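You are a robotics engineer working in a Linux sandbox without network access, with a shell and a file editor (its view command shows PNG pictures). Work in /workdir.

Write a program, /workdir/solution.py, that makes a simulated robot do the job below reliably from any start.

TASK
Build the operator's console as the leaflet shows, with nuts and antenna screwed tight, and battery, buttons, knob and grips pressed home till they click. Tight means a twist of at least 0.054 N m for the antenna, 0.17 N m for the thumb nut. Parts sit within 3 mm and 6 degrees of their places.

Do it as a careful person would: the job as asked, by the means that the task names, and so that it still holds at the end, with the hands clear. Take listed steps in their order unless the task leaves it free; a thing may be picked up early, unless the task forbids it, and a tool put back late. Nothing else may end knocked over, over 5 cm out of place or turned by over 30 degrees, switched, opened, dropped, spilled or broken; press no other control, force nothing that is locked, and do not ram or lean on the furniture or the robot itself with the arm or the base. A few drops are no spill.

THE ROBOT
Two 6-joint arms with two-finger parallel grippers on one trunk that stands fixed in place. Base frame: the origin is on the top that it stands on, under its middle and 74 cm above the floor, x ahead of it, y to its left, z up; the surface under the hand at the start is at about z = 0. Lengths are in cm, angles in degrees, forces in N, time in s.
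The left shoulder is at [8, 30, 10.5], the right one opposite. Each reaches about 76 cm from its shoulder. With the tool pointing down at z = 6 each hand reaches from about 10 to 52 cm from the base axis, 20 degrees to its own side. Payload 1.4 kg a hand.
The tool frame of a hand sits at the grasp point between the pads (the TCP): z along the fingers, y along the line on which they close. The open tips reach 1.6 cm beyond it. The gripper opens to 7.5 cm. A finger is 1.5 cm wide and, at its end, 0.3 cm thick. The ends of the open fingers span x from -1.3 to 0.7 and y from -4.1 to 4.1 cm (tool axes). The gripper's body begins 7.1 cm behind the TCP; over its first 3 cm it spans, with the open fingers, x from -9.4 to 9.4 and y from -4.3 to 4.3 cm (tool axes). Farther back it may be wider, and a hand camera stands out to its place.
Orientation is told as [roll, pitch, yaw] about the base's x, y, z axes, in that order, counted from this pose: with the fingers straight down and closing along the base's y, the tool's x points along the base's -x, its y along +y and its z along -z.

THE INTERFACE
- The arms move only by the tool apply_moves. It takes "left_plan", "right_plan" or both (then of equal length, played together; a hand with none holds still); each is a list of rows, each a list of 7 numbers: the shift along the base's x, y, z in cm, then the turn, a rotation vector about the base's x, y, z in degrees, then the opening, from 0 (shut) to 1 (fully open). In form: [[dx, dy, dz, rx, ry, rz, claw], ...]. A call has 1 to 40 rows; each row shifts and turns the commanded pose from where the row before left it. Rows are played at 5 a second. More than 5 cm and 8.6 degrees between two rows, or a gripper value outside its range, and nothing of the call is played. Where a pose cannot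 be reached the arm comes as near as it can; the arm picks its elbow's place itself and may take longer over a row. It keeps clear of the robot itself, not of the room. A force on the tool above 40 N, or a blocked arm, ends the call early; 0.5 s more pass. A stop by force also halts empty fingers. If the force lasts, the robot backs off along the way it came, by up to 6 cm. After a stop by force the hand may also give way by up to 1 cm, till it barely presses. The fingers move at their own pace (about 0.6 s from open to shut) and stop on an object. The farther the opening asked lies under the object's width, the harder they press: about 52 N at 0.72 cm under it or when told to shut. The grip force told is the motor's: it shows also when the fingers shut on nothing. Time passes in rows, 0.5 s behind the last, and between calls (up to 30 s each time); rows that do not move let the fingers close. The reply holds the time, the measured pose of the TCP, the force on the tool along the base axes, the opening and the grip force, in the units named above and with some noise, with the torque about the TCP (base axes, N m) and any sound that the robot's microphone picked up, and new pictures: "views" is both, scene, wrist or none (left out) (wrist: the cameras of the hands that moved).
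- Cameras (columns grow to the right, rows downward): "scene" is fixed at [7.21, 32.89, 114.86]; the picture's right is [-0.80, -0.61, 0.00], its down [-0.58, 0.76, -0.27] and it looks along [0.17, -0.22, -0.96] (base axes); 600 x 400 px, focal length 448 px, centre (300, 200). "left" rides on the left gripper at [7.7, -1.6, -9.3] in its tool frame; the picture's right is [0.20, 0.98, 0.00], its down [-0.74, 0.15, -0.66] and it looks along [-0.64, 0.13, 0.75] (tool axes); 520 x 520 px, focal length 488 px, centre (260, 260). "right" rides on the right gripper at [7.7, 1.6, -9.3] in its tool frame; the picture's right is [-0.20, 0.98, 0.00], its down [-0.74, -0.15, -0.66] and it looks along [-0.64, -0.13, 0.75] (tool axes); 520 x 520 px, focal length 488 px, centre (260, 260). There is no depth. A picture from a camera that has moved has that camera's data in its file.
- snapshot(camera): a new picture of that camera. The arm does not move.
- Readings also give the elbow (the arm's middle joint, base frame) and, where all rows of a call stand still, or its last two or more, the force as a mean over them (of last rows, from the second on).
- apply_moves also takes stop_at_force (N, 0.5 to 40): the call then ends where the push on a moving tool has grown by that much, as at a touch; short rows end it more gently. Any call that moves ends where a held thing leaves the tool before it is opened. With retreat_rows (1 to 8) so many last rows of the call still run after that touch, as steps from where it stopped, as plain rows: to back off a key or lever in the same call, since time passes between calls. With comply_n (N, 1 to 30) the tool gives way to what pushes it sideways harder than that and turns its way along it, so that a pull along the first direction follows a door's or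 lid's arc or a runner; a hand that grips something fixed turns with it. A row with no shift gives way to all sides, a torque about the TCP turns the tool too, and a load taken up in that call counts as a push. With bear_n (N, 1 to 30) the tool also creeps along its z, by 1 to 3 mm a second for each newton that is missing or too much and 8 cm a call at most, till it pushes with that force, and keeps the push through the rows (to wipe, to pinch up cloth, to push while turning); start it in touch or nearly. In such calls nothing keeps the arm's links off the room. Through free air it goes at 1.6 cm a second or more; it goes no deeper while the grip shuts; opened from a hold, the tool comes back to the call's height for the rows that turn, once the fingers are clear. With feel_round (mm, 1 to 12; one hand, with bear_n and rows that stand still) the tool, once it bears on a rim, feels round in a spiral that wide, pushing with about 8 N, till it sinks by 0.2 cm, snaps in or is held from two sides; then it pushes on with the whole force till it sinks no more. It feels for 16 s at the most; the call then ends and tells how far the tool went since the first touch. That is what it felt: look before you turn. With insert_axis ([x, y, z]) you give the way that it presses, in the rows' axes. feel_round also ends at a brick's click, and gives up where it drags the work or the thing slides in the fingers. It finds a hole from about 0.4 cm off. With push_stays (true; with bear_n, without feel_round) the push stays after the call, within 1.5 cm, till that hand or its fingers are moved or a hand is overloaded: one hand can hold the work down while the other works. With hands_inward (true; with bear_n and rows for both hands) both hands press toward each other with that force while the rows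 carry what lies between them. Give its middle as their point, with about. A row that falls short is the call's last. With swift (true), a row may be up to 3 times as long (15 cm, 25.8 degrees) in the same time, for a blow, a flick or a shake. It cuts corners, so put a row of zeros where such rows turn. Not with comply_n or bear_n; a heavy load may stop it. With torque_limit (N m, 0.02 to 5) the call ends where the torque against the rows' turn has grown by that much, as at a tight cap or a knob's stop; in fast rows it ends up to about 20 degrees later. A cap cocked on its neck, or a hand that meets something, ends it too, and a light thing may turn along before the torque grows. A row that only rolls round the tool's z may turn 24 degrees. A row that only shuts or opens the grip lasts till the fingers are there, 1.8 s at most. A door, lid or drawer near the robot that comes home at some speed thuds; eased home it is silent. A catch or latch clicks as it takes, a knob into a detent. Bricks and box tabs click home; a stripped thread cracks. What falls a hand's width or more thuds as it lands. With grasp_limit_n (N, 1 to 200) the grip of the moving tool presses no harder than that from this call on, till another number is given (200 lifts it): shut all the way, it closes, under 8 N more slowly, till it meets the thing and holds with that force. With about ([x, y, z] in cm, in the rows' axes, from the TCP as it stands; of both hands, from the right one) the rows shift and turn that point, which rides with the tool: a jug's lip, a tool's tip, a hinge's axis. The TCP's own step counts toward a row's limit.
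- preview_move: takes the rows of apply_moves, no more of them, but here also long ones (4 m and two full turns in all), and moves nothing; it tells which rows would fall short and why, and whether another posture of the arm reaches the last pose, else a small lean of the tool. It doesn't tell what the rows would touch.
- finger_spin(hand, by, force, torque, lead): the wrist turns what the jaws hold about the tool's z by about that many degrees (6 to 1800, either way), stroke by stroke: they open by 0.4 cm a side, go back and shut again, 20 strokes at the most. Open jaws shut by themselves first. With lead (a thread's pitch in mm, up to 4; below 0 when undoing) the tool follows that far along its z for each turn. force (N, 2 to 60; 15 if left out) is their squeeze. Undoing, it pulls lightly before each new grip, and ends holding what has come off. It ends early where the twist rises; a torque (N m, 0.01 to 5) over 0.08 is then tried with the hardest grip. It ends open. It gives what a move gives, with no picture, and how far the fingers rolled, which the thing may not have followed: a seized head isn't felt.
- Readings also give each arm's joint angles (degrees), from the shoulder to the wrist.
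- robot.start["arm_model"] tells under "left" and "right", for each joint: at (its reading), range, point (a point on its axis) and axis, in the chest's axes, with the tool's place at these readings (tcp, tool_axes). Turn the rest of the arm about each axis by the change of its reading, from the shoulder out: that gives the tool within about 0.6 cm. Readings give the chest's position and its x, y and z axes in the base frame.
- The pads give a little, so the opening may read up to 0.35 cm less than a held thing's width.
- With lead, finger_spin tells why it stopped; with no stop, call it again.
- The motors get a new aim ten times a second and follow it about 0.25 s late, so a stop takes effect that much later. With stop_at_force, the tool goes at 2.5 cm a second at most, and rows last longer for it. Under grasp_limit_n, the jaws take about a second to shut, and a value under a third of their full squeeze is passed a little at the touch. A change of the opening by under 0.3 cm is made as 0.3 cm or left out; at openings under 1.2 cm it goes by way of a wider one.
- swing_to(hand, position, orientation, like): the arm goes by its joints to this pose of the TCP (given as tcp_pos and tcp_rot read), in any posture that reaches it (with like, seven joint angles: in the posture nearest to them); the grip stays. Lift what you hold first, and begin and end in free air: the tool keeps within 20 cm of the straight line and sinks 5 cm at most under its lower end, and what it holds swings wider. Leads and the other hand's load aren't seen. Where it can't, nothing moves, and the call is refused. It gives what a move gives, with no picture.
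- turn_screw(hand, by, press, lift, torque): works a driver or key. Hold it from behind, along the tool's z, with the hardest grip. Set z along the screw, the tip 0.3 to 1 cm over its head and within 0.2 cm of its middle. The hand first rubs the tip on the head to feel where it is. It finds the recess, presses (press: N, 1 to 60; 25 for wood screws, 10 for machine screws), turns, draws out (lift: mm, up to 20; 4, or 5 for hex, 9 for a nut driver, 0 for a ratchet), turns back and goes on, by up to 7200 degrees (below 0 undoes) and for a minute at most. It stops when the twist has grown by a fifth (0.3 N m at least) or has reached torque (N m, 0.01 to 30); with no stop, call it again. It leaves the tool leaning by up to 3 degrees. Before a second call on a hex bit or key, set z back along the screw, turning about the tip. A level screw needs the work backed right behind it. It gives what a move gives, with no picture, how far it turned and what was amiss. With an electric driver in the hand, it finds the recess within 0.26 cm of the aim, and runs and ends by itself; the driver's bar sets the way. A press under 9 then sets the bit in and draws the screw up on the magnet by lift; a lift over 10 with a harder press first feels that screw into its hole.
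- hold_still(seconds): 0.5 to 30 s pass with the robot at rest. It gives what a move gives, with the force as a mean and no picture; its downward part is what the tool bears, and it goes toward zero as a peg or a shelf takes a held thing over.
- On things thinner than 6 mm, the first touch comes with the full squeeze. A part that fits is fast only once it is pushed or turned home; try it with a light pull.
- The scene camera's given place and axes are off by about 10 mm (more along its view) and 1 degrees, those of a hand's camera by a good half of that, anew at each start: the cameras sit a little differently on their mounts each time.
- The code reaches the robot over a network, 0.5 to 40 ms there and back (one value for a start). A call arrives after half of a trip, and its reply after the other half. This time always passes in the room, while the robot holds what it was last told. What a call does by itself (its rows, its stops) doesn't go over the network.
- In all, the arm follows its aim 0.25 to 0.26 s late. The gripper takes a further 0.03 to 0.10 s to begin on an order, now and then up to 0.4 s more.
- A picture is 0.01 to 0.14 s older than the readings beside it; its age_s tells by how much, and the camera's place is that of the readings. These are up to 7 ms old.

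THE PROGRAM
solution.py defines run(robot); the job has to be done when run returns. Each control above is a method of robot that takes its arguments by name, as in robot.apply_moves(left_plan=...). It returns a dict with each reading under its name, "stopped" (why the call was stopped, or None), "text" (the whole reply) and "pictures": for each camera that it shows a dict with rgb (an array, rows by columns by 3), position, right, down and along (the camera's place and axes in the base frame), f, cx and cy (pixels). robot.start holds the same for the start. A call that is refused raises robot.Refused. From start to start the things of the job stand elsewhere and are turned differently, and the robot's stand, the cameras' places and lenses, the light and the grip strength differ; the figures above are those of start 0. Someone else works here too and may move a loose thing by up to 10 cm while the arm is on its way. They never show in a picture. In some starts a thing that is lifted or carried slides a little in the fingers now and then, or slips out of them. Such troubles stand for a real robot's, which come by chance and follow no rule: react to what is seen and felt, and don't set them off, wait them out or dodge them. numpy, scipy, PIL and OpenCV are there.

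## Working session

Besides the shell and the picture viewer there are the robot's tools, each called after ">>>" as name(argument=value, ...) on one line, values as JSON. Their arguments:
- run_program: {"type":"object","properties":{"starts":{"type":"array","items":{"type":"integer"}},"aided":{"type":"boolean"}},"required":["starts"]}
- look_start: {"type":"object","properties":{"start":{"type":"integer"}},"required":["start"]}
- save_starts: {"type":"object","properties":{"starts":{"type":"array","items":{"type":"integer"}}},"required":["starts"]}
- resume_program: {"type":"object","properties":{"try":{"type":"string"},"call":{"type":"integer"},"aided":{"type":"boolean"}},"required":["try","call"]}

Start 0 reads:
clock: 0.0
left_tcp_pos: [39.81, 29.29, 11.23]
left_tcp_rot: [-0.7, 0.6, 0.2]
left_force: [-0.6, 0.0, 0.5]
left_torque: [0.03, 0.0, 0.03]
left_opening: 7.5
left_gripper_force: 0.1
left_joint angles: [0.7, 25.2, 0.0, 76.8, 78.7, 89.2, 0.9]
left_elbow: [19.19, 29.78, 34.39]
right_tcp_pos: [39.78, -29.37, 12.1]
right_tcp_rot: [0.9, 1.1, -0.3]
right_force: [-1.0, -0.3, -0.2]
right_torque: [-0.01, -0.01, 0.0]
right_opening: 7.5
right_gripper_force: 0.0
right_joint angles: [0.5, 25.9, 0.0, 73.8, 81.4, 89.1, 0.8]
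right_elbow: [19.5, -29.91, 34.3]
chest position: [-0.01, 0.01, 10.49]
chest axes: [[1.0, 0.0, 0.0], [0.0, 1.0, 0.0], [0.0, 0.0, 1.0]]
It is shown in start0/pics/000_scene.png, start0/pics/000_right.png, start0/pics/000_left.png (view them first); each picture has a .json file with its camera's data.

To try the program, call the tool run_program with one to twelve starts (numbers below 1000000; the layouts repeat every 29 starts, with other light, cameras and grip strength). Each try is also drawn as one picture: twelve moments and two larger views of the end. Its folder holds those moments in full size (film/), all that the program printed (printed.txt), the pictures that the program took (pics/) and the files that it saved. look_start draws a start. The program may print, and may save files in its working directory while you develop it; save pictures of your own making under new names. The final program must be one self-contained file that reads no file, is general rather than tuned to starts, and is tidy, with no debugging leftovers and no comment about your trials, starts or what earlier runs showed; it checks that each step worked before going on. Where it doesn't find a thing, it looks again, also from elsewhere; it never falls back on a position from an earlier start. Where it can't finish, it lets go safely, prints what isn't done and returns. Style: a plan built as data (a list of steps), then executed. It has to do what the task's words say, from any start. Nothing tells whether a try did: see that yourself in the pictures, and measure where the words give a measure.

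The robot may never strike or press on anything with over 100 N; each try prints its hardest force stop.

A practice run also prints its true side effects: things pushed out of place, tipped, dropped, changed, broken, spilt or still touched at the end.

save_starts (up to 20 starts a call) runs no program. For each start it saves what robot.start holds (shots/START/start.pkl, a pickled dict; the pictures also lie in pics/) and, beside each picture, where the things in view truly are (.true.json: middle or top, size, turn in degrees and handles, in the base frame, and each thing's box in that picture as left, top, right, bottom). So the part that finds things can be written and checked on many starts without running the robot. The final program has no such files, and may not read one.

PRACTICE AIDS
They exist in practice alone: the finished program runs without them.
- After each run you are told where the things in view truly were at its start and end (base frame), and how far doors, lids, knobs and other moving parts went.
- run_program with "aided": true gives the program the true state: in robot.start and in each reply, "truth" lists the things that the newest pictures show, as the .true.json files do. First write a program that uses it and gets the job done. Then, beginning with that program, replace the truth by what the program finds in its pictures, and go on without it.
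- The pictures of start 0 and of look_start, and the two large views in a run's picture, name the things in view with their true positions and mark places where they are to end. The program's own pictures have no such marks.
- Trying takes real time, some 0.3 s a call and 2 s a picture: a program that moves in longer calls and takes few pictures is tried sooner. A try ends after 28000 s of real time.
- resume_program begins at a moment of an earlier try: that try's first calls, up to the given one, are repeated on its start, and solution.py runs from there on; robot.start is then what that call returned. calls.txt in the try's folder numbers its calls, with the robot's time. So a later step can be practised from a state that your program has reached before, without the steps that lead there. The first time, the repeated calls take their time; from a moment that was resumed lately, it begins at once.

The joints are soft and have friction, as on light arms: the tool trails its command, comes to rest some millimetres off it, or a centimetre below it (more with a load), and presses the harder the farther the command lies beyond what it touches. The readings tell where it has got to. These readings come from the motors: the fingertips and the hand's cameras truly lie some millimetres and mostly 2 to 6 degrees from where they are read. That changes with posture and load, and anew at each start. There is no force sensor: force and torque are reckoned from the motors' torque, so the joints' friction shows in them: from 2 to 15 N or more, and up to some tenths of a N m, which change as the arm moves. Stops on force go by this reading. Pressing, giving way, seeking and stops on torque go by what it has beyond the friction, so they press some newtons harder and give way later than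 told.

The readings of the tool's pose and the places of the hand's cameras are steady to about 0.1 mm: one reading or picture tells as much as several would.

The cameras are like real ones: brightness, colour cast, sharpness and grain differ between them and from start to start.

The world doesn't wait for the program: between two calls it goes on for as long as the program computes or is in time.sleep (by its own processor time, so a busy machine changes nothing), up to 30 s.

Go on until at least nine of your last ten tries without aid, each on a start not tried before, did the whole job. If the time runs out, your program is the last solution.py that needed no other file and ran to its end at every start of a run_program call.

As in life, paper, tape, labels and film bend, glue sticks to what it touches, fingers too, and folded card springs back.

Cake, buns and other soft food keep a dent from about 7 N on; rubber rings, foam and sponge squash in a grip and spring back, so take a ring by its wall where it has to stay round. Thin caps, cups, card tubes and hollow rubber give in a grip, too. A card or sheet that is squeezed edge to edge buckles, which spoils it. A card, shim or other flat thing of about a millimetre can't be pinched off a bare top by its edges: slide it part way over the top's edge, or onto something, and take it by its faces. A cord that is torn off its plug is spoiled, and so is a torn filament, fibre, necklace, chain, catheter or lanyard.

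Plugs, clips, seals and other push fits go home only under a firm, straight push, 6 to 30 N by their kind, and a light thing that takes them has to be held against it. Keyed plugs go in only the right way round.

```bash
cd /workdir; ls -laR . | head -50; cat start0/pics/*.json; nproc; free -g; python3 -c "import cv2, scipy, numpy; print(cv2.__version__, scipy.__version__, numpy.__version__)"; pip list 2>/dev/null
```

```text
.:
total 16
drwxr-xr-x  4 agent agent 4096 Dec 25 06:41 .
drwxr-xr-x 22 root  root  4096 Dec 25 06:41 ..
drwxr-xr-x  2 agent agent 4096 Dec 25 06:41 pics
drwxr-xr-x  3 agent agent 4096 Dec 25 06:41 start0

./pics:
total 8
drwxr-xr-x 2 agent agent 4096 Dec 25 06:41 .
drwxr-xr-x 4 agent agent 4096 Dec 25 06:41 ..

./start0:
total 12
drwxr-xr-x 3 agent agent 4096 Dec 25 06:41 .
drwxr-xr-x 4 agent agent 4096 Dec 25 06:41 ..
drwxr-xr-x 2 agent agent 4096 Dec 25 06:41 pics

./start0/pics:
total 1028
drwxr-xr-x 2 agent agent   4096 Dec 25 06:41 .
drwxr-xr-x 3 agent agent   4096 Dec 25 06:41 ..
-rw-r--r-- 1 agent agent    194 Jan  1  1970 000_left.json
-rw-r--r-- 1 agent agent 345438 Jan  1  1970 000_left.png
-rw-r--r-- 1 agent agent    196 Jan  1  1970 000_right.json
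-rw-r--r-- 1 agent agent 276087 Jan  1  1970 000_right.png
-rw-r--r-- 1 agent agent    195 Jan  1  1970 000_scene.json
-rw-r--r-- 1 agent agent 404619 Jan  1  1970 000_scene.png
{"position": [32.08, 27.8, 20.68], "right": [-0.2081, 0.9781, -0.011], "down": [0.7437, 0.1655, 0.6478], "along": [0.6354, 0.1266, -0.7618], "f": 487.5, "cx": 260.0, "cy": 260.0, "age_s": 0.076}{"position": [32.24, -27.98, 21.59], "right": [0.2076, 0.9781, 0.0116], "down": [0.7498, -0.1667, 0.6403], "along": [0.6283, -0.1242, -0.768], "f": 487.5, "cx": 260.0, "cy": 260.0, "age_s": 0.083}{"position": [7.21, 32.89, 114.86], "right": [-0.795, -0.6066, 0.0], "down": [-0.5837, 0.7649, -0.2724], "along": [0.1652, -0.2165, -0.9622], "f": 448.3, "cx": 300.0, "cy": 200.0, "age_s": 0.077}2
               total        used        free      shared  buff/cache   available
Mem:               3           0           3           0           0           3
Swap:              0           0           0
4.12.0 1.16.1 2.3.5
```

View /workdir/start0/pics/000_scene.png

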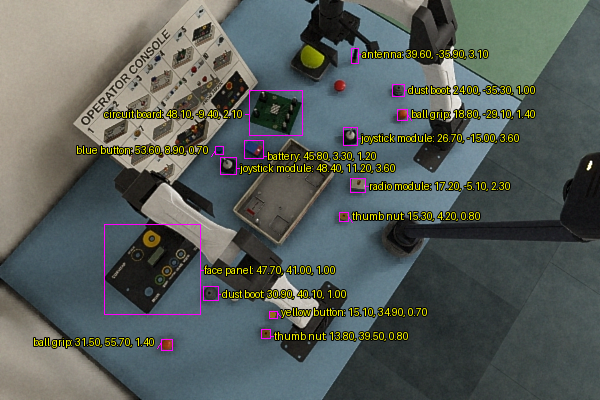

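View /workdir/start0/pics/000_right.png

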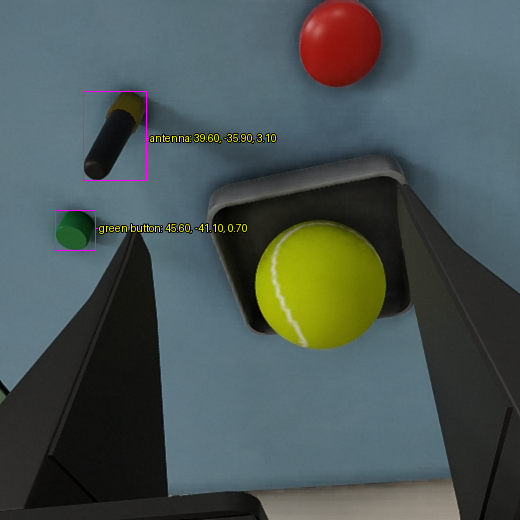

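View /workdir/start0/pics/000_left.png

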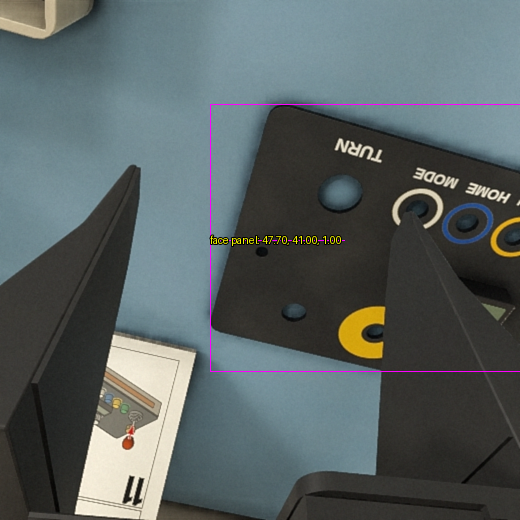

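>>> save_starts(starts=[0,1,2,3,4,5,6,7,8,9,10,11,12,13,14,15,16,17,18,19])

```text
shots/0: start.pkl, pics/000_scene.true.json, pics/000_right.true.json, pics/000_left.true.json
shots/1: start.pkl, pics/000_scene.true.json, pics/000_right.true.json, pics/000_left.true.json
shots/2: start.pkl, pics/000_scene.true.json, pics/000_right.true.json, pics/000_left.true.json
shots/3: start.pkl, pics/000_scene.true.json, pics/000_right.true.json, pics/000_left.true.json
shots/4: start.pkl, pics/000_scene.true.json, pics/000_right.true.json, pics/000_left.true.json
shots/5: start.pkl, pics/000_scene.true.json, pics/000_right.true.json, pics/000_left.true.json
shots/6: start.pkl, pics/000_scene.true.json, pics/000_right.true.json, pics/000_left.true.json
shots/7: start.pkl, pics/000_scene.true.json, pics/000_right.true.json, pics/000_left.true.json
shots/8: start.pkl, pics/000_scene.true.json, pics/000_right.true.json, pics/000_left.true.json
shots/9: start.pkl, pics/000_scene.true.json, pics/000_right.true.json, pics/000_left.true.json
shots/10: start.pkl, pics/000_scene.true.json, pics/000_right.true.json, pics/000_left.true.json
shots/11: start.pkl, pics/000_scene.true.json, pics/000_right.true.json, pics/000_left.true.json
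shots/12: start.pkl, pics/000_scene.true.json, pics/000_right.true.json, pics/000_left.true.json
shots/13: start.pkl, pics/000_scene.true.json, pics/000_right.true.json, pics/000_left.true.json
shots/14: start.pkl, pics/000_scene.true.json, pics/000_right.true.json, pics/000_left.true.json
shots/15: start.pkl, pics/000_scene.true.json, pics/000_right.true.json, pics/000_left.true.json
shots/16: start.pkl, pics/000_scene.true.json, pics/000_right.true.json, pics/000_left.true.json
shots/17: start.pkl, pics/000_scene.true.json, pics/000_right.true.json, pics/000_left.true.json
shots/18: start.pkl, pics/000_scene.true.json, pics/000_right.true.json, pics/000_left.true.json
shots/19: start.pkl, pics/000_scene.true.json, pics/000_right.true.json, pics/000_left.true.json
```

>>> look_start(start=1)

```text
clock: 0.0
left_tcp_pos: [39.85, 29.32, 10.61]
left_tcp_rot: [-1.0, 0.3, 0.5]
left_force: [0.4, 0.0, 0.1]
left_torque: [-0.05, -0.01, -0.01]
left_opening: 7.51
left_gripper_force: 0.0
left_joint angles: [0.6, 25.0, 0.0, 78.4, 76.9, 89.0, 1.1]
left_elbow: [19.2, 29.91, 34.41]
right_tcp_pos: [39.73, -29.38, 12.14]
right_tcp_rot: [0.6, 1.2, -0.3]
right_force: [0.1, 0.5, 0.1]
right_torque: [-0.01, -0.02, -0.01]
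right_opening: 7.51
right_gripper_force: 0.0
right_joint angles: [0.6, 25.8, 0.0, 73.9, 81.5, 89.4, 0.9]
right_elbow: [19.49, -29.89, 34.31]
chest position: [-0.01, -0.0, 10.49]
chest axes: [[1.0, 0.0, 0.0], [0.0, 1.0, 0.0], [0.0, 0.0, 1.0]]
pictures: runs/002_start1/pics/000_scene.png, runs/002_start1/pics/000_right.png, runs/002_start1/pics/000_left.png
```

>>> save_starts(starts=[20,21,22,23,24,25,26,27,28])

```text
shots/20: start.pkl, pics/000_scene.true.json, pics/000_right.true.json, pics/000_left.true.json
shots/21: start.pkl, pics/000_scene.true.json, pics/000_right.true.json, pics/000_left.true.json
shots/22: start.pkl, pics/000_scene.true.json, pics/000_right.true.json, pics/000_left.true.json
shots/23: start.pkl, pics/000_scene.true.json, pics/000_right.true.json, pics/000_left.true.json
shots/24: start.pkl, pics/000_scene.true.json, pics/000_right.true.json, pics/000_left.true.json
shots/25: start.pkl, pics/000_scene.true.json, pics/000_right.true.json, pics/000_left.true.json
shots/26: start.pkl, pics/000_scene.true.json, pics/000_right.true.json, pics/000_left.true.json
shots/27: start.pkl, pics/000_scene.true.json, pics/000_right.true.json, pics/000_left.true.json
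shots/28: start.pkl, pics/000_scene.true.json, pics/000_right.true.json, pics/000_left.true.json
```

```bash
cd /workdir; ls -R shots/0; cat shots/0/pics/000_scene.true.json; echo; python3 -c "
import pickle
d=pickle.load(open('shots/0/start.pkl','rb'))
for k,v in d.items():
    if k!='pictures': print(k, v)
print({k:list(v.keys()) for k,v in d['pictures'].items()})
"
```

```text
shots/0:
pics
start.pkl

shots/0/pics:
000_left.json
000_left.png
000_left.true.json
000_right.json
000_right.png
000_right.true.json
000_scene.json
000_scene.png
000_scene.true.json
{"time_s": 0.0, "things": [{"name": "circuit board", "centre": [48.1, -9.4, 2.1], "size": [10.4, 12.2, 4.1], "yaw": -73.0, "tilt": 0, "foot_top_z": [0.0, 4.1], "box": [249, 90, 302, 135]}, {"name": "face panel", "centre": [47.7, 41.0, 1.0], "size": [25.0, 15.0, 1.9], "yaw": -90.0, "tilt": 0, "foot_top_z": [0.0, 1.9], "box": [104, 224, 200, 314]}, {"name": "radio module", "centre": [17.2, -5.1, 2.3], "size": [3.6, 2.8, 4.6], "yaw": 30.0, "tilt": 0, "foot_top_z": [0.0, 4.6], "box": [350, 178, 365, 192]}, {"name": "joystick module", "centre": [48.4, 11.2, 3.6], "size": [3.4, 3.4, 7.2], "yaw": 26.0, "tilt": 0, "foot_top_z": [0.0, 7.2], "box": [220, 157, 236, 174]}, {"name": "dust boot", "centre": [30.9, 40.1, 1.0], "size": [3.4, 3.4, 1.9], "yaw": 146.0, "tilt": 0, "foot_top_z": [0.0, 1.9], "box": [203, 286, 218, 300]}, {"name": "joystick module", "centre": [26.7, -15.0, 3.6], "size": [3.4, 3.4, 7.2], "yaw": -139.0, "tilt": 0, "foot_top_z": [0.0, 7.2], "box": [343, 127, 357, 145]}, {"name": "dust boot", "centre": [24.0, -35.3, 1.0], "size": [3.4, 3.4, 1.9], "yaw": -17.0, "tilt": 0, "foot_top_z": [0.0, 1.9], "box": [392, 84, 404, 96]}, {"name": "battery", "centre": [45.8, 3.3, 1.2], "size": [4.4, 2.8, 2.4], "yaw": 7.0,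 "tilt": 0, "foot_top_z": [0.0, 2.4], "box": [244, 140, 263, 158]}, {"name": "antenna", "centre": [39.6, -35.9, 3.1], "size": [1.4, 1.4, 6.2], "yaw": -120.0, "tilt": 0, "foot_top_z": [0.0, 6.2], "box": [351, 48, 358, 63]}, {"name": "ball grip", "centre": [31.5, 55.7, 1.4], "size": [2.7, 2.7, 2.7], "yaw": -33.0, "tilt": 0, "foot_top_z": [0.0, 2.7], "box": [161, 339, 172, 350]}, {"name": "thumb nut", "centre": [13.8, 39.5, 0.8], "size": [2.2, 2.2, 1.5], "yaw": -20.0, "tilt": 0, "foot_top_z": [0.0, 1.5], "box": [261, 329, 270, 338]}, {"name": "ball grip", "centre": [18.8, -29.1, 1.4], "size": [2.7, 2.7, 2.7], "yaw": -98.0, "tilt": 0, "foot_top_z": [0.0, 2.7], "box": [397, 109, 407, 120]}, {"name": "thumb nut", "centre": [15.3, 4.2, 0.8], "size": [2.2, 2.2, 1.5], "yaw": -105.0, "tilt": 0, "foot_top_z": [0.0, 1.5], "box": [339, 212, 348, 221]}, {"name": "green button", "centre": [45.6, -41.1, 0.7], "size": [1.8, 1.8, 1.4], "yaw": -24.0, "tilt": 0, "foot_top_z": [0.0, 1.4]}, {"name": "yellow button", "centre": [15.1, 34.9, 0.7], "size": [1.8, 1.8, 1.4], "yaw": -12.0, "tilt": 0, "foot_top_z": [0.0, 1.4], "box": [269, 311, 277, 318]}, {"name": "blue button", "centre": [53.6, 8.9, 0.7], "size": [1.8, 1.8, 1.4], "yaw": 172.0, "tilt": 0, "foot_top_z": [0.0, 1.4], "box": [215, 146, 223, 154]}]}
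stopped None
text clock: 0.0
left_tcp_pos: [39.81, 29.29, 11.23]
left_tcp_rot: [-0.7, 0.6, 0.2]
left_force: [-0.6, 0.0, 0.5]
left_torque: [0.03, 0.0, 0.03]
left_opening: 7.5
left_gripper_force: 0.1
left_joint angles: [0.7, 25.2, 0.0, 76.8, 78.7, 89.2, 0.9]
left_elbow: [19.19, 29.78, 34.39]
right_tcp_pos: [39.78, -29.37, 12.1]
right_tcp_rot: [0.9, 1.1, -0.3]
right_force: [-1.0, -0.3, -0.2]
right_torque: [-0.01, -0.01, 0.0]
right_opening: 7.5
right_gripper_force: 0.0
right_joint angles: [0.5, 25.9, 0.0, 73.8, 81.4, 89.1, 0.8]
right_elbow: [19.5, -29.91, 34.3]
chest position: [-0.01, 0.01, 10.49]
chest axes: [[1.0, 0.0, 0.0], [0.0, 1.0, 0.0], [0.0, 0.0, 1.0]]
clock 0.0
left_tcp_pos [39.81, 29.29, 11.23]
left_tcp_rot [-0.7, 0.6, 0.2]
left_force [-0.6, 0.0, 0.5]
left_torque [0.03, 0.0, 0.03]
left_opening 7.5
left_gripper_force 0.1
left_joint angles [0.7, 25.2, 0.0, 76.8, 78.7, 89.2, 0.9]
left_elbow [19.19, 29.78, 34.39]
right_tcp_pos [39.78, -29.37, 12.1]
right_tcp_rot [0.9, 1.1, -0.3]
right_force [-1.0, -0.3, -0.2]
right_torque [-0.01, -0.01, 0.0]
right_opening 7.5
right_gripper_force 0.0
right_joint angles [0.5, 25.9, 0.0, 73.8, 81.4, 89.1, 0.8]
right_elbow [19.5, -29.91, 34.3]
chest position [-0.01, 0.01, 10.49]
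chest axes [[1.0, 0.0, 0.0], [0.0, 1.0, 0.0], [0.0, 0.0, 1.0]]
arm_model {'left': {'at': [0.7, 25.15, 0.0, 76.76, 78.67, 89.25, 0.93], 'range': [[-148.0, 173.0], [-88.0, 118.0], [0.0, 0.0], [2.0, 175.0], [-88.0, 88.0], [2.0, 178.0], [-118.0, 118.0]], 'point': [[6.0, 30.0, -4.09], [8.0, 29.97, 0.0], [8.0, 29.97, 0.0], [19.22, 29.84, 23.9], [44.43, 29.53, 24.71], [48.3, 29.48, 17.27], [44.32, 29.49, 13.78]], 'axis': [[0.0, 0.0, -1.0], [0.0122, 0.9999, 0.0], [0.0, 0.0, 0.0], [0.0122, 0.9999, 0.0], [0.0122, 0.9999, 0.0], [0.9999, -0.0122, -0.0103], [0.0104, 0.013, 0.9999]], 'slides': [False, False, False, False, False, False, False], 'tcp': [39.78, 29.3, 0.73], 'tool_axes': [[-0.9999, -0.0041, 0.0105], [-0.0042, 0.9999, -0.013], [-0.0104, -0.013, -0.9999]]}, 'right': {'at': [0.49, 25.85, 0.0, 73.85, 81.42, 89.08, 0.84], 'range': [[-148.0, 173.0], [-88.0, 118.0], [0.0, 0.0], [2.0, 175.0], [-88.0, 88.0], [2.0, 178.0], [-118.0, 118.0]], 'point': [[6.0, -30.0, -4.09], [8.0, -29.98, 0.0], [8.0, -29.98, 0.0], [19.51, -29.88, 23.76], [44.67, -29.67, 25.55], [48.48, -29.64, 18.07], [44.46, -29.61, 14.62]], 'axis': [[0.0, 0.0, 1.0], [-0.0086, 1.0, 0.0], [0.0, 0.0, 0.0], [-0.0086, 1.0, 0.0], [-0.0086, 1.0, 0.0], [-0.9998, -0.0086, 0.0196], [-0.0197, 0.0159, -0.9997]], 'slides': [False, False, False, False, False, False, False], 'tcp': [39.8, -29.38, 1.61], 'tool_axes': [[-0.9998, 0.006, 0.0198], [0.0063, 0.9999, 0.0158], [-0.0197, 0.0159, -0.9997]]}}
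{'scene': ['position', 'right', 'down', 'along', 'f', 'cx', 'cy', 'age_s', 'rgb'], 'right': ['position', 'right', 'down', 'along', 'f', 'cx', 'cy', 'age_s', 'rgb'], 'left': ['position', 'right', 'down', 'along', 'f', 'cx', 'cy', 'age_s', 'rgb']}
```

View /workdir/runs/002_start1/pics/000_scene.png

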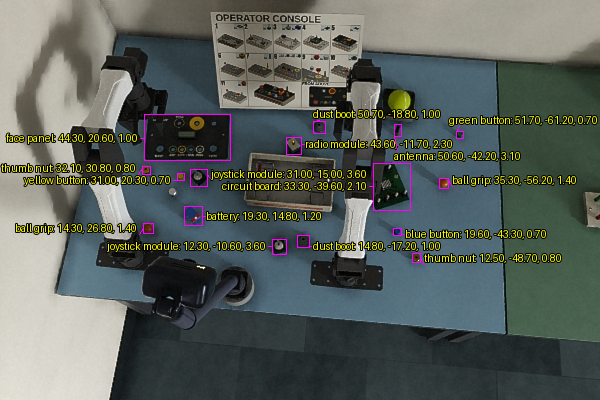

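```bash
cd /workdir; mkdir -p tmp; python3 -c "
import cv2, numpy as np, pickle
ims=[]
for s in range(29):
    d=pickle.load(open(f'shots/{s}/start.pkl','rb'))
    im=d['pictures']['scene']['rgb'][:,:,::-1].copy()
    cv2.putText(im,str(s),(5,25),0,0.9,(0,255,255),2)
    ims.append(im)
    p=d['pictures']['scene']; print(s,p['position'],p['along'],p['f'],im.shape, d['pictures']['left']['f'], d['pictures']['left']['rgb'].shape)
ims.append(ims[0]*0)
for k in range(5):
    g=ims[6*k:6*k+6]
    cv2.imwrite(f'tmp/m{k}.png',np.vstack([np.hstack(g[0:3]),np.hstack(g[3:6])]))
"
```

```text
0 [  7.21  32.89 114.86] [ 0.1652 -0.2165 -0.9622] 448.3 (400, 600, 3) 487.5 (520, 520, 3)
1 [-24.87 -20.92 147.28] [ 0.3215  0.0319 -0.9464] 549.5 (400, 600, 3) 487.5 (520, 520, 3)
2 [  6.19 -15.4  106.96] [ 0.2121 -0.0187 -0.9771] 511.2 (400, 600, 3) 487.5 (520, 520, 3)
3 [ 10.49 -16.3  110.04] [ 0.2391  0.0364 -0.9703] 528.2 (400, 600, 3) 487.5 (520, 520, 3)
4 [  0.96 -13.5  110.11] [ 0.2972  0.0898 -0.9506] 532.9 (400, 600, 3) 487.5 (520, 520, 3)
5 [ 10.07 -18.81 103.83] [ 0.1225  0.2796 -0.9523] 381.7 (400, 600, 3) 487.5 (520, 520, 3)
6 [-35.79 -54.59 101.88] [ 0.4984  0.4659 -0.7311] 549.5 (400, 600, 3) 487.5 (520, 520, 3)
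7 [  6.82 -14.74 113.68] [ 0.1738 -0.0022 -0.9848] 480.9 (400, 600, 3) 487.5 (520, 520, 3)
8 [  1.93   6.18 109.04] [ 0.2101 -0.1061 -0.9719] 421.7 (400, 600, 3) 487.5 (520, 520, 3)
9 [-21.34  46.4   92.75] [ 0.4581 -0.4678 -0.7558] 510.6 (400, 600, 3) 487.5 (520, 520, 3)
10 [ -0.42   7.45 108.12] [ 0.2333 -0.06   -0.9706] 430.7 (400, 600, 3) 487.5 (520, 520, 3)
11 [  4.57  20.24 110.64] [ 0.1785 -0.1821 -0.9669] 449.6 (400, 600, 3) 487.5 (520, 520, 3)
12 [-16.74 -79.95  34.91] [ 0.5218  0.8219 -0.2283] 549.5 (400, 600, 3) 487.5 (520, 520, 3)
13 [ -9.02  28.14 134.14] [ 0.2755 -0.2365 -0.9317] 549.5 (400, 600, 3) 487.5 (520, 520, 3)
14 [  1.69   4.87 110.35] [ 0.2587  0.0826 -0.9624] 504.4 (400, 600, 3) 487.5 (520, 520, 3)
15 [ -4.47   2.89 109.83] [ 0.3131  0.1103 -0.9433] 545.3 (400, 600, 3) 487.5 (520, 520, 3)
16 [-17.01 -29.79  82.55] [ 0.4422  0.4179 -0.7936] 494.3 (400, 600, 3) 487.5 (520, 520, 3)
17 [ -8.2   -9.57 107.63] [ 0.2799 -0.032  -0.9595] 411.7 (400, 600, 3) 487.5 (520, 520, 3)
18 [ 11.11  12.15 110.25] [ 0.1684  0.0279 -0.9853] 436.8 (400, 600, 3) 487.5 (520, 520, 3)
19 [  9.38  -7.32 115.08] [ 0.116  -0.0266 -0.9929] 424.2 (400, 600, 3) 487.5 (520, 520, 3)
20 [ -3.26  57.56 138.39] [ 0.2004 -0.2961 -0.9339] 528.0 (400, 600, 3) 487.5 (520, 520, 3)
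21 [ -5.05  19.73 107.64] [ 0.2739 -0.1887 -0.9431] 384.5 (400, 600, 3) 487.5 (520, 520, 3)
22 [ -8.04 -27.3  108.55] [ 0.3149  0.1559 -0.9362] 441.6 (400, 600, 3) 487.5 (520, 520, 3)
23 [  9.81  -9.98 103.78] [ 0.1994  0.1792 -0.9634] 540.1 (400, 600, 3) 487.5 (520, 520, 3)
24 [ -5.73  14.33 112.12] [ 0.2939 -0.1665 -0.9412] 483.7 (400, 600, 3) 487.5 (520, 520, 3)
25 [  7.16  21.37 111.98] [ 0.2101 -0.2163 -0.9535] 393.6 (400, 600, 3) 487.5 (520, 520, 3)
26 [ -2.77   3.05 111.19] [ 0.239  -0.0688 -0.9686] 439.2 (400, 600, 3) 487.5 (520, 520, 3)
27 [-19.91 -44.78  68.12] [ 0.4867  0.6322 -0.6029] 549.5 (400, 600, 3) 487.5 (520, 520, 3)
28 [ 10.    22.06 110.34] [ 0.1229 -0.0615 -0.9905] 411.0 (400, 600, 3) 487.5 (520, 520, 3)
```

View /workdir/tmp/m0.png

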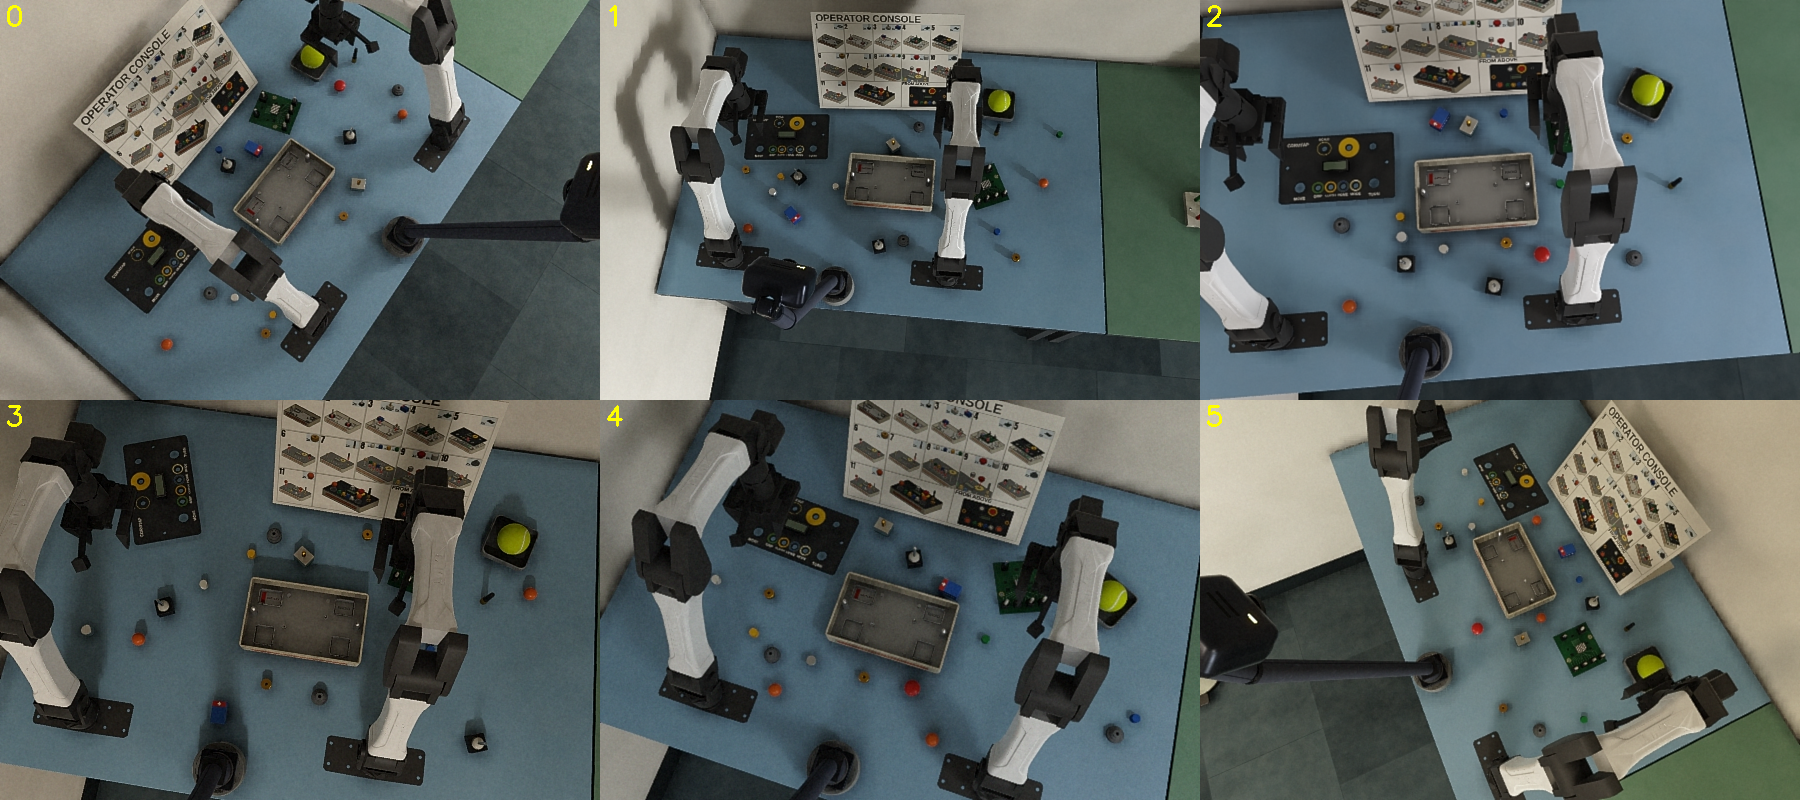

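View /workdir/tmp/m1.png

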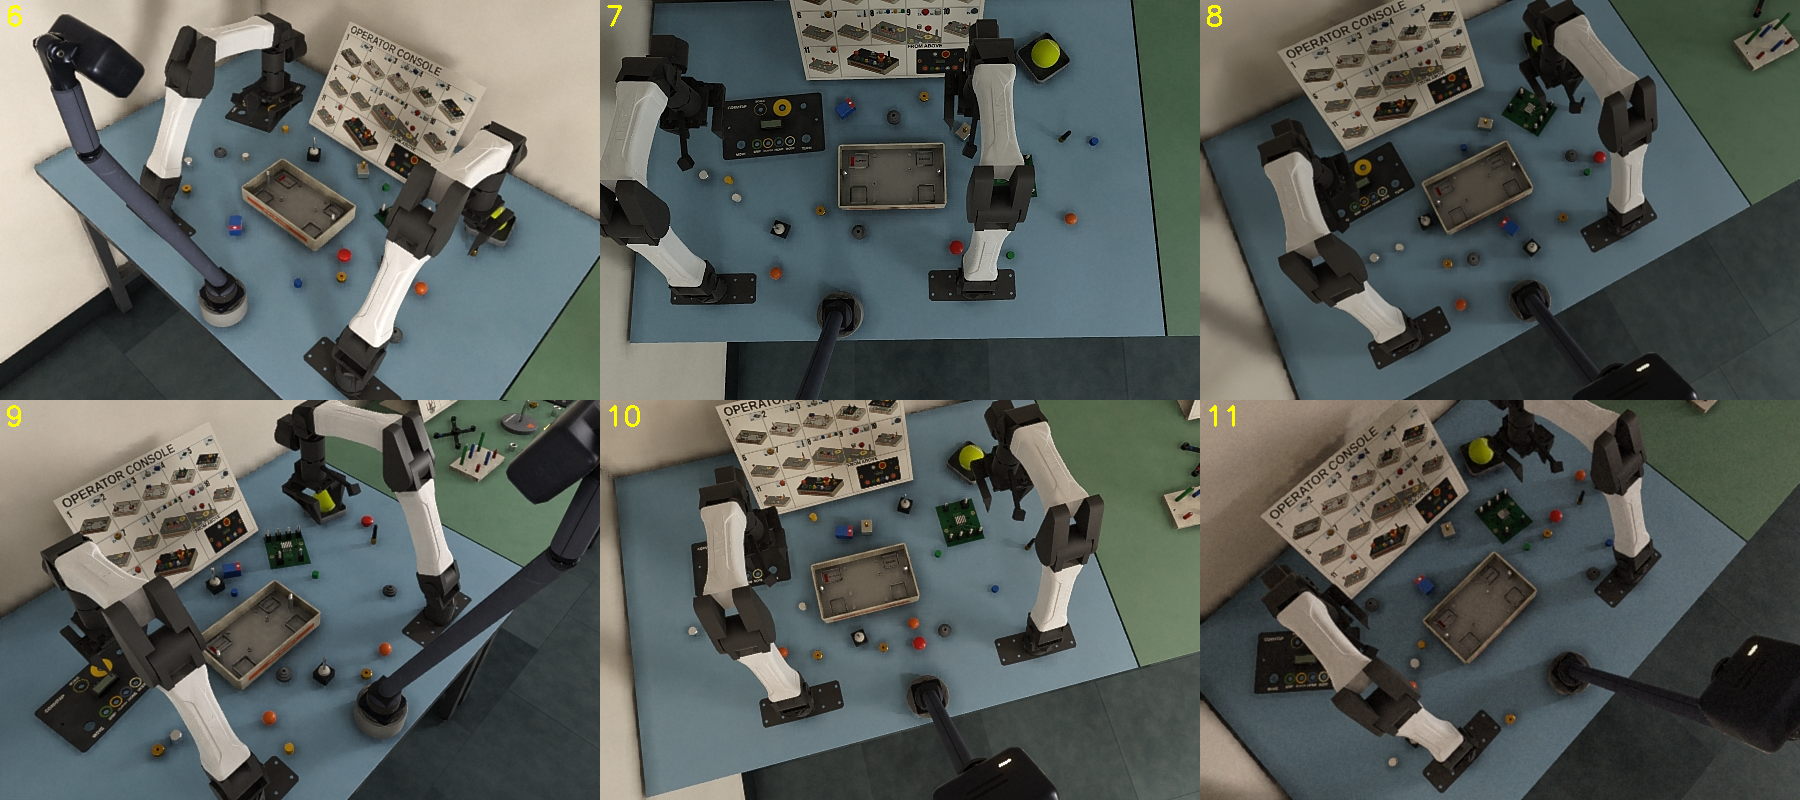

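```bash
cd /workdir; python3 -c "
import json,collections
allt=collections.defaultdict(list)
for s in range(29):
    seen={}
    for c in ['scene','left','right']:
        d=json.load(open(f'shots/{s}/pics/000_{c}.true.json'))
        for k in d:
            if k not in('things','time_s'): print('extra',k)
        for t in d['things']:
            seen[(t['name'],tuple(t['centre']))]=t
    for t in seen.values(): allt[t['name']].append((s,t))
for n,l in allt.items():
    print(n,len(l),set(tuple(t['size']) for s,t in l), set(k for s,t in l for k in t))
    print('   ',' '.join(f\"{t['centre'][0]:.0f},{t['centre'][1]:.0f}\"+(f\"/{t['yaw']:.0f}\" if n in('face panel','circuit board') else '') for s,t in l))
"
```

```text
circuit board 29 {(10.4, 12.2, 4.1)} {'tilt', 'box', 'centre', 'size', 'foot_top_z', 'name', 'yaw'}
    48,-9/-73 33,-40/-67 45,-35/-178 48,-35/-102 48,-26/-68 39,-10/1 47,-14/-104 31,-40/4 45,-25/-61 47,-22/55 42,-21/-90 40,-19/83 45,-15/-102 47,-20/-92 47,-9/-88 48,-8/-85 48,-4/33 44,-36/-53 42,-4/-94 43,-33/-90 45,-5/-82 47,-24/-91 48,-24/-91 46,-2/99 47,-14/-86 43,-18/-86 30,-35/106 43,-7/-89 37,-6/15
face panel 29 {(25.0, 15.0, 1.9)} {'tilt', 'centre', 'size', 'foot_top_z', 'name', 'yaw'}
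    48,41/-90 44,21/-85 40,18/-91 57,25/19 47,26/-95 44,47/-88 57,44/-163 45,17/-86 47,25/-87 45,34/-80 46,39/-93 48,41/-132 46,41/-84 42,32/-88 51,58/-99 45,52/56 44,50/-97 47,18/-93 56,54/8 45,22/-96 46,49/-95 51,35/-105 48,28/177 46,47/-87 43,41/-116 56,40/-129 57,42/173 46,48/-89 51,55/177
radio module 28 {(3.6, 2.8, 4.6)} {'tilt', 'box', 'centre', 'size', 'foot_top_z', 'name', 'yaw'}
    17,-5 44,-12 47,-11 46,-10 53,7 25,-1 52,4 42,-30 47,-12 47,4 47,-6 50,5 43,-8 32,-12 38,-18 24,-6 30,-29 45,36 44,1 49,16 44,-1 18,-15 31,-4 51,12 49,-6 47,-10 45,16 46,34
joystick module 53 {(3.4, 3.4, 7.2)} {'tilt', 'box', 'centre', 'size', 'foot_top_z', 'name', 'yaw'}
    48,11 27,-15 31,15 12,-11 18,4 12,-14 30,18 12,-50 47,-2 18,34 48,-0 48,17 20,14 44,-38 30,14 11,-7 50,0 14,1 18,13 50,-8 16,35 16,32 30,-35 12,-9 53,7 35,43 18,22 14,23 25,-7 19,58 16,17 33,17 8,-44 26,55 18,1 20,21 11,-50 14,18 30,-7 27,27 33,-21 29,22 26,-27 24,36 16,15 15,26 44,-2 28,21 24,-29 32,28 43,6 30,-4 14,-7
dust boot 56 {(3.4, 3.4, 1.9)} {'tilt', 'box', 'centre', 'size', 'foot_top_z', 'name', 'yaw'}
    31,40 24,-35 15,-17 51,-19 27,17 15,-44 50,-2 17,-17 17,20 23,-51 15,51 19,-25 32,37 19,-31 19,-4 47,-13 16,8 28,-28 20,6 18,-28 15,-9 47,21 12,-24 31,38 44,11 18,5 30,-25 26,46 14,13 18,-22 31,45 36,-0 13,24 16,-43 25,48 25,-14 12,-5 43,-24 19,46 20,-11 11,16 32,-35 17,12 33,-54 31,36 31,-10 45,16 36,-34 21,21 40,-30 18,20 32,-13 29,37 14,-6 19,17 12,7
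battery 29 {(4.4, 2.8, 2.4)} {'tilt', 'centre', 'size', 'foot_top_z', 'name', 'yaw'}
    46,3 19,15 49,-5 10,2 42,-12 48,17 16,14 49,-1 18,-4 51,-6 47,10 41,9 16,9 44,9 43,38 51,27 49,25 31,28 17,26 48,-5 33,1 36,18 51,-7 46,26 32,-12 47,5 17,31 51,6 37,37
antenna 29 {(1.4, 1.4, 6.2)} {'tilt', 'box', 'centre', 'size', 'foot_top_z', 'name', 'yaw'}
    40,-36 51,-42 30,-54 42,-49 40,-38 53,-10 49,-32 40,-53 39,-38 32,-39 31,-36 28,-36 39,-31 29,-32 38,-24 43,-28 33,-23 44,-53 37,-16 39,-49 31,-21 34,-42 32,-42 45,-24 30,-28 52,-30 39,-18 34,-9 37,-24
ball grip 50 {(2.7, 2.7, 2.7)} {'tilt', 'box', 'centre', 'size', 'foot_top_z', 'name', 'yaw'}
    32,56 19,-29 14,27 35,-56 10,15 23,22 45,-58 11,17 11,-17 45,30 33,2 32,-28 9,15 21,-53 7,15 15,16 8,-13 19,32 18,-1 33,-42 14,26 34,-18 10,8 36,50 32,-21 13,40 49,6 26,47 6,-11 10,4 30,-55 30,41 53,-25 33,8 48,-13 24,46 38,-32 38,-37 16,-27 12,48 20,4 24,45 20,-10 14,5 40,-35 17,9 26,-13 19,18 28,60 22,-18
thumb nut 56 {(2.2, 2.2, 1.5)} {'tilt', 'box', 'centre', 'size', 'foot_top_z', 'name', 'yaw'}
    14,40 15,4 32,31 12,-49 20,-18 42,-46 18,-6 53,-23 30,26 19,0 17,40 13,-16 16,32 22,-14 24,5 52,-20 18,14 14,-18 26,35 8,-5 16,24 14,7 3,17 28,-23 31,57 15,13 23,-20 26,62 25,-1 51,18 52,10 45,13 30,-4 36,34 47,-22 19,20 20,12 18,-21 13,-20 32,36 43,27 47,8 18,-4 43,-15 7,-5 20,26 47,9 16,14 13,-1 28,-36 38,27 10,-10 51,22 46,26 34,62 15,26
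green button 28 {(1.8, 1.8, 1.4)} {'tilt', 'box', 'centre', 'size', 'foot_top_z', 'name', 'yaw'}
    46,-41 52,-61 32,-30 34,-22 31,-27 52,-4 13,-39 22,-30 35,-20 35,-13 30,-17 45,7 38,-14 18,-18 33,-25 21,1 14,-14 25,-27 34,-63 13,12 26,-26 42,-49 14,-16 53,1 13,-26 10,6 11,18 20,-10
yellow button 26 {(1.8, 1.8, 1.4)} {'tilt', 'centre', 'size', 'foot_top_z', 'name', 'yaw'}
    15,35 31,20 28,4 45,2 21,26 32,43 51,31 32,27 8,18 54,17 30,20 20,18 22,39 18,32 45,17 53,15 45,-14 5,46 25,11 32,61 14,20 45,18 36,24 12,41 17,13 50,16
blue button 29 {(1.8, 1.8, 1.4)} {'tilt', 'box', 'centre', 'size', 'foot_top_z', 'name', 'yaw'}
    54,9 20,-43 50,-19 30,-39 27,-55 48,8 15,-8 39,-60 44,-4 45,-2 22,-24 15,-33 32,-12 21,-11 12,1 44,-32 52,8 16,-22 43,6 26,-32 41,-20 17,-20 32,-22 16,-7 40,-27 15,-17 21,-5 21,12 50,20
white button 15 {(1.8, 1.8, 1.4)} {'tilt', 'centre', 'size', 'foot_top_z', 'name', 'yaw'}
    20,-4 37,11 30,38 35,30 27,23 30,25 16,43 25,25 49,15 32,31 27,21 29,40 22,52 18,24 45,14
dial knob 7 {(2.2, 2.2, 1.8)} {'tilt', 'centre', 'size', 'foot_top_z', 'name', 'yaw'}
    23,40 28,30 25,31 28,24 49,0 26,25 35,37
```

```bash
cd /workdir; cat > solution.py <<'E'
import numpy as np, cv2, pickle
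from scipy.spatial.transform import Rotation as Rot
R0=np.diag([-1.,1,-1])
def rmat(rpy): return Rot.from_euler('xyz',rpy,degrees=True).as_matrix()@R0
def run(robot):
    st=robot.start
    def go(h,p,rpy,claw=1):
        nonlocal st
        dp=np.array(p)-st[h+'_tcp_pos']
        dr=Rot.from_matrix(rmat(rpy)@rmat(st[h+'_tcp_rot']).T).as_rotvec(degrees=True)
        n=int(max(np.linalg.norm(dp)/4,np.linalg.norm(dr)/8))+1
        rows=[[*(dp/n),*(dr/n),claw]]*n+[[0]*6+[claw]]*2
        st=robot.apply_moves(**{h+'_plan':rows},views='wrist')
        print(p,rpy,st['text'])
    go('left',[30,45,30],[0,0,0])
    go('right',[35,-30,30],[0,0,0])
    go('right',[42,0,30],[0,-15,0])
    go('right',[50,12,24],[0,-15,0])
    go('right',[50,0,24],[0,-15,0])
    go('right',[50,-12,24],[0,-15,0])
    go('right',[32,0,20],[0,25,0])
E
```

```text
(no output)
```

>>> run_program(starts=[1], aided=true)

```text
start 1: the program ran to its end; ended at 6 s after 7 calls; force stops 0; side effects: none; picture: runs/004_start1/film.png
truly, at the start (base frame, cm): circuit board middle [33.3, -39.6, 2.1], turned -67.0 degrees; face panel middle [44.3, 20.6, 1.0], turned -85.0 degrees; radio module middle [43.6, -11.7, 2.3], turned -140.0 degrees; joystick module middle [31.0, 15.0, 3.6], turned 50.0 degrees; dust boot middle [14.8, -17.2, 1.0], turned -149.0 degrees; joystick module middle [12.3, -10.6, 3.6], turned -162.0 degrees; dust boot middle [50.7, -18.8, 1.0], turned 156.0 degrees; battery middle [19.3, 14.8, 1.2], turned 48.0 degrees; antenna middle [50.6, -42.2, 3.1], turned -110.0 degrees; ball grip middle [14.3, 26.8, 1.4], turned -102.0 degrees; thumb nut middle [32.1, 30.8, 0.8], turned -39.0 degrees; ball grip middle [35.3, -56.2, 1.4], turned 130.0 degrees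; thumb nut middle [12.5, -48.7, 0.8], turned -42.0 degrees; green button middle [51.7, -61.2, 0.7], turned -153.0 degrees; yellow button middle [31.0, 20.3, 0.7], turned 178.0 degrees; blue button middle [19.6, -43.3, 0.7], turned -123.0 degrees
truly, at the end (base frame, cm): circuit board middle [33.3, -39.6, 2.1], turned -67.0 degrees; face panel middle [44.3, 20.6, 1.0], turned -85.0 degrees; radio module middle [43.6, -11.7, 2.3], turned -140.0 degrees; joystick module middle [31.0, 15.0, 3.6], turned 50.0 degrees; dust boot middle [14.8, -17.2, 1.0], turned -149.0 degrees; joystick module middle [12.3, -10.6, 3.6], turned -162.0 degrees; dust boot middle [50.7, -18.8, 1.0], turned 156.0 degrees; battery middle [19.3, 14.8, 1.2], turned 48.0 degrees; antenna middle [50.6, -42.2, 3.1], turned -110.0 degrees; ball grip middle [14.3, 26.8, 1.4], turned -102.0 degrees; thumb nut middle [32.1, 30.8, 0.8], turned -39.0 degrees; ball grip middle [35.3, -56.2, 1.4], turned 130.0 degrees; thumb nut middle [12.5, -48.7, 0.8], turned -42.0 degrees; green button middle [51.7, -61.2, 0.7], turned -153.0 degrees; yellow button middle [31.0, 20.3, 0.7], turned 178.0 degrees; blue button middle [19.6, -43.3, 0.7], turned -123.0 degrees
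eft_gripper_force: 0.1
left_joint angles: [-7.4, 19.4, 0.0, 74.1, 87.1, 89.2, -6.4]
left_elbow: [16.71, 31.42, 35.41]
right_tcp_pos: [40.8, -24.59, 15.17]
right_tcp_rot: [1.0, -3.3, 0.2]
right_force: [-1.5, -0.2, -2.2]
right_torque: [0.01, -0.13, 0.02]
right_opening: 7.51
right_gripper_force: 0.0
right_joint angles: [7.6, 25.6, 0.0, 66.5, 84.5, 89.5, 7.5]
right_elbow: [19.29, -28.19, 34.29]
right hand out of reach, approached as far as the arm can: row 1 (row 1: joint 4 at its end (1 is at the shoulder); short by 2.5 cm and 1.0 degrees)
right joints allow a turn about the tool's z of: [110.0, -130.0]
chest position: [-0.01, -0.0, 10.49]
chest axes: [[1.0, 0.0, 0.0], [0.0, 1.0, 0.0], [0.0, 0.0, 1.0]]
[50, -12, 24] [0, -15, 0] clock: 5.0
left_tcp_pos: [36.69, 34.25, 15.94]
left_tcp_rot: [-0.9, 0.5, 1.0]
left_force: [-0.4, -0.3, -1.3]
left_torque: [0.01, -0.04, 0.05]
left_opening: 7.51
left_gripper_force: 0.0
left_joint angles: [-7.4, 19.4, 0.0, 74.1, 87.1, 89.2, -6.4]
left_elbow: [16.71, 31.42, 35.41]
right_tcp_pos: [41.14, -24.25, 15.61]
right_tcp_rot: [1.2, -4.5, -0.2]
right_force: [-2.1, -0.3, -2.0]
right_torque: [0.03, -0.17, 0.02]
right_opening: 7.51
right_gripper_force: 0.0
right_joint angles: [8.0, 25.6, 0.0, 65.4, 84.4, 89.5, 8.2]
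right_elbow: [19.31, -28.12, 34.3]
right hand out of reach, approached as far as the arm can: row 1 (row 1: joint 4 at its end (1 is at the shoulder); short by 3.0 cm and 2.0 degrees)
right joints allow a turn about the tool's z of: [110.0, -130.0]
chest position: [-0.01, -0.0, 10.49]
chest axes: [[1.0, 0.0, 0.0], [0.0, 1.0, 0.0], [0.0, 0.0, 1.0]]
[32, 0, 20] [0, 25, 0] clock: 5.8
left_tcp_pos: [36.69, 34.25, 15.95]
left_tcp_rot: [-0.9, 0.5, 1.0]
left_force: [-0.2, -0.6, -0.7]
left_torque: [0.0, -0.04, 0.05]
left_opening: 7.51
left_gripper_force: 0.0
left_joint angles: [-7.4, 19.4, 0.0, 74.1, 87.1, 89.2, -6.4]
left_elbow: [16.71, 31.42, 35.41]
right_tcp_pos: [41.09, -23.86, 15.61]
right_tcp_rot: [1.2, -4.5, 0.0]
right_force: [-0.4, -0.7, -2.5]
right_torque: [0.03, -0.2, 0.06]
right_opening: 7.51
right_gripper_force: 0.1
right_joint angles: [8.6, 25.6, 0.0, 65.3, 84.4, 89.4, 8.5]
right_elbow: [19.31, -27.99, 34.31]
right hand out of reach, approached as far as the arm can: row 1 (row 1: joint 4 at its end (1 is at the shoulder); short by 3.4 cm and 4.0 degrees)
right joints allow a turn about the tool's z of: [110.0, -130.0]
chest position: [-0.01, -0.0, 10.49]
chest axes: [[1.0, 0.0, 0.0], [0.0, 1.0, 0.0], [0.0, 0.0, 1.0]]
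```

```bash
cd /workdir; cat runs/004_start1/calls.txt; ls runs/004_start1 runs/004_start1/pics; cat > kin.py <<'E'
import numpy as np, pickle
from scipy.spatial.transform import Rotation as Rot
R0=np.diag([-1.,1,-1])
def rmat(rpy): return Rot.from_euler('xyz',rpy,degrees=True).as_matrix()@R0
def rpy(R): return Rot.from_matrix(R@R0).as_euler('xyz',degrees=True)
def rv(v): return Rot.from_rotvec(v,degrees=True).as_matrix()
class Arm:
    def __init__(s,m,chest):
        k=[0,1,3,4,5,6]
        s.at=np.array(m['at'])[k]; s.rng=np.array(m['range'])[k]
        s.pt=np.array(m['point'])[k]+chest; s.ax=np.array(m['axis'])[k]
        s.ax/=np.linalg.norm(s.ax,axis=1)[:,None]
        s.tcp=np.array(m['tcp'])+chest; s.R=np.array(m['tool_axes']).T
    def fk(s,q,full=False):
        R=np.eye(3);t=np.zeros(3);P=[];A=[]
        for i in range(6):
            P.append(R@s.pt[i]+t);A.append(R@s.ax[i])
            r=rv(s.ax[i]*(q[i]-s.at[i]))
            t=R@(s.pt[i]-r@s.pt[i])+t;R=R@r
        if full: return R@s.tcp+t,R@s.R,np.array(P),np.array(A)
        return R@s.tcp+t,R@s.R
    def ik(s,p,R,q=None):
        q=s.at.copy() if q is None else np.array(q,float)
        for it in range(60):
            p0,Rc,P,A=s.fk(q,True)
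            e=np.r_[p-p0,20*Rot.from_matrix(R@Rc.T).as_rotvec()]
            if np.abs(e).max()<1e-3: break
            J=np.vstack([np.cross(A,p0-P).T,20*A.T])
            d=np.degrees(np.linalg.solve(J.T@J+0.5*np.eye(6),J.T@e))
            q+=d*min(1,20/np.abs(d).max())
        return q,np.abs(e).max()
    def margin(s,q): return np.min(np.r_[q-s.rng[:,0],s.rng[:,1]-q])
E
python3 -c "
from kin import *
d=pickle.load(open('shots/0/start.pkl','rb'))
a=Arm(d['arm_model']['left'],np.array(d['chest position']))
print(a.fk(a.at))
for pitch in [20,10,0,-10,-20,-30,-45]:
  print('pitch',pitch)
  o=[]
  for r in range(6,70,4):
    zs=[]
    for z in range(0,50,1):
        q,e=a.ik(np.array([6+r,30,z]),rmat([0,pitch,0]))
        if e<0.01 and a.margin(q)>0: zs.append(z)
    o.append(f'{r}:{zs[0]}-{zs[-1]}' if zs else f'{r}:-')
  print(' '.join(o))
"
```

```text
1 1.2 s apply_moves
2 2.0 s apply_moves
3 2.8 s apply_moves
4 3.5 s apply_moves
5 4.2 s apply_moves
6 5.0 s apply_moves
7 5.8 s apply_moves
runs/004_start1:
calls.txt
film
film.png
pics
printed.txt
solution.py

runs/004_start1/pics:
000_left.json
000_left.png
000_right.json
000_right.png
000_scene.json
000_scene.png
001_left.json
001_left.png
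002_right.json
002_right.png
003_right.json
003_right.png
004_right.json
004_right.png
005_right.json
005_right.png
006_right.json
006_right.png
007_right.json
007_right.png
(array([39.77, 29.31, 11.22]), array([[-0.9999, -0.0042, -0.0104],
       [-0.0041,  0.9999, -0.013 ],
       [ 0.0105, -0.013 , -0.9999]]))
pitch 20
6:0-10 10:0-11 14:0-12 18:0-11 22:0-11 26:0-9 30:0-7 34:0-3 38:- 42:- 46:- 50:- 54:- 58:- 62:- 66:-
pitch 10
6:0-11 10:0-13 14:0-14 18:0-14 22:0-14 26:0-13 30:0-12 34:0-9 38:0-6 42:0-0 46:- 50:- 54:- 58:- 62:- 66:-
pitch 0
6:0-12 10:0-14 14:0-16 18:0-17 22:0-18 26:0-17 30:0-16 34:0-15 38:0-12 42:0-9 46:0-3 50:- 54:- 58:- 62:- 66:-
pitch -10
6:0-13 10:0-16 14:0-19 18:0-20 22:0-21 26:0-21 30:0-21 34:0-20 38:0-18 42:0-15 46:0-11 50:0-4 54:- 58:- 62:- 66:-
pitch -20
6:0-14 10:0-19 14:0-22 18:0-24 22:0-25 26:0-26 30:0-25 34:0-25 38:0-23 42:0-21 46:0-18 50:0-13 54:0-5 58:- 62:- 66:-
pitch -30
6:1-17 10:0-22 14:0-26 18:0-28 22:0-29 26:0-30 30:0-30 34:0-30 38:0-29 42:0-27 46:0-24 50:0-20 54:0-14 58:0-7 62:- 66:-
pitch -45
6:11-23 10:6-29 14:0-32 18:0-35 22:0-36 26:0-37 30:0-37 34:0-37 38:0-36 42:0-34 46:0-32 50:0-29 54:0-25 58:0-20 62:0-13 66:0-2
```

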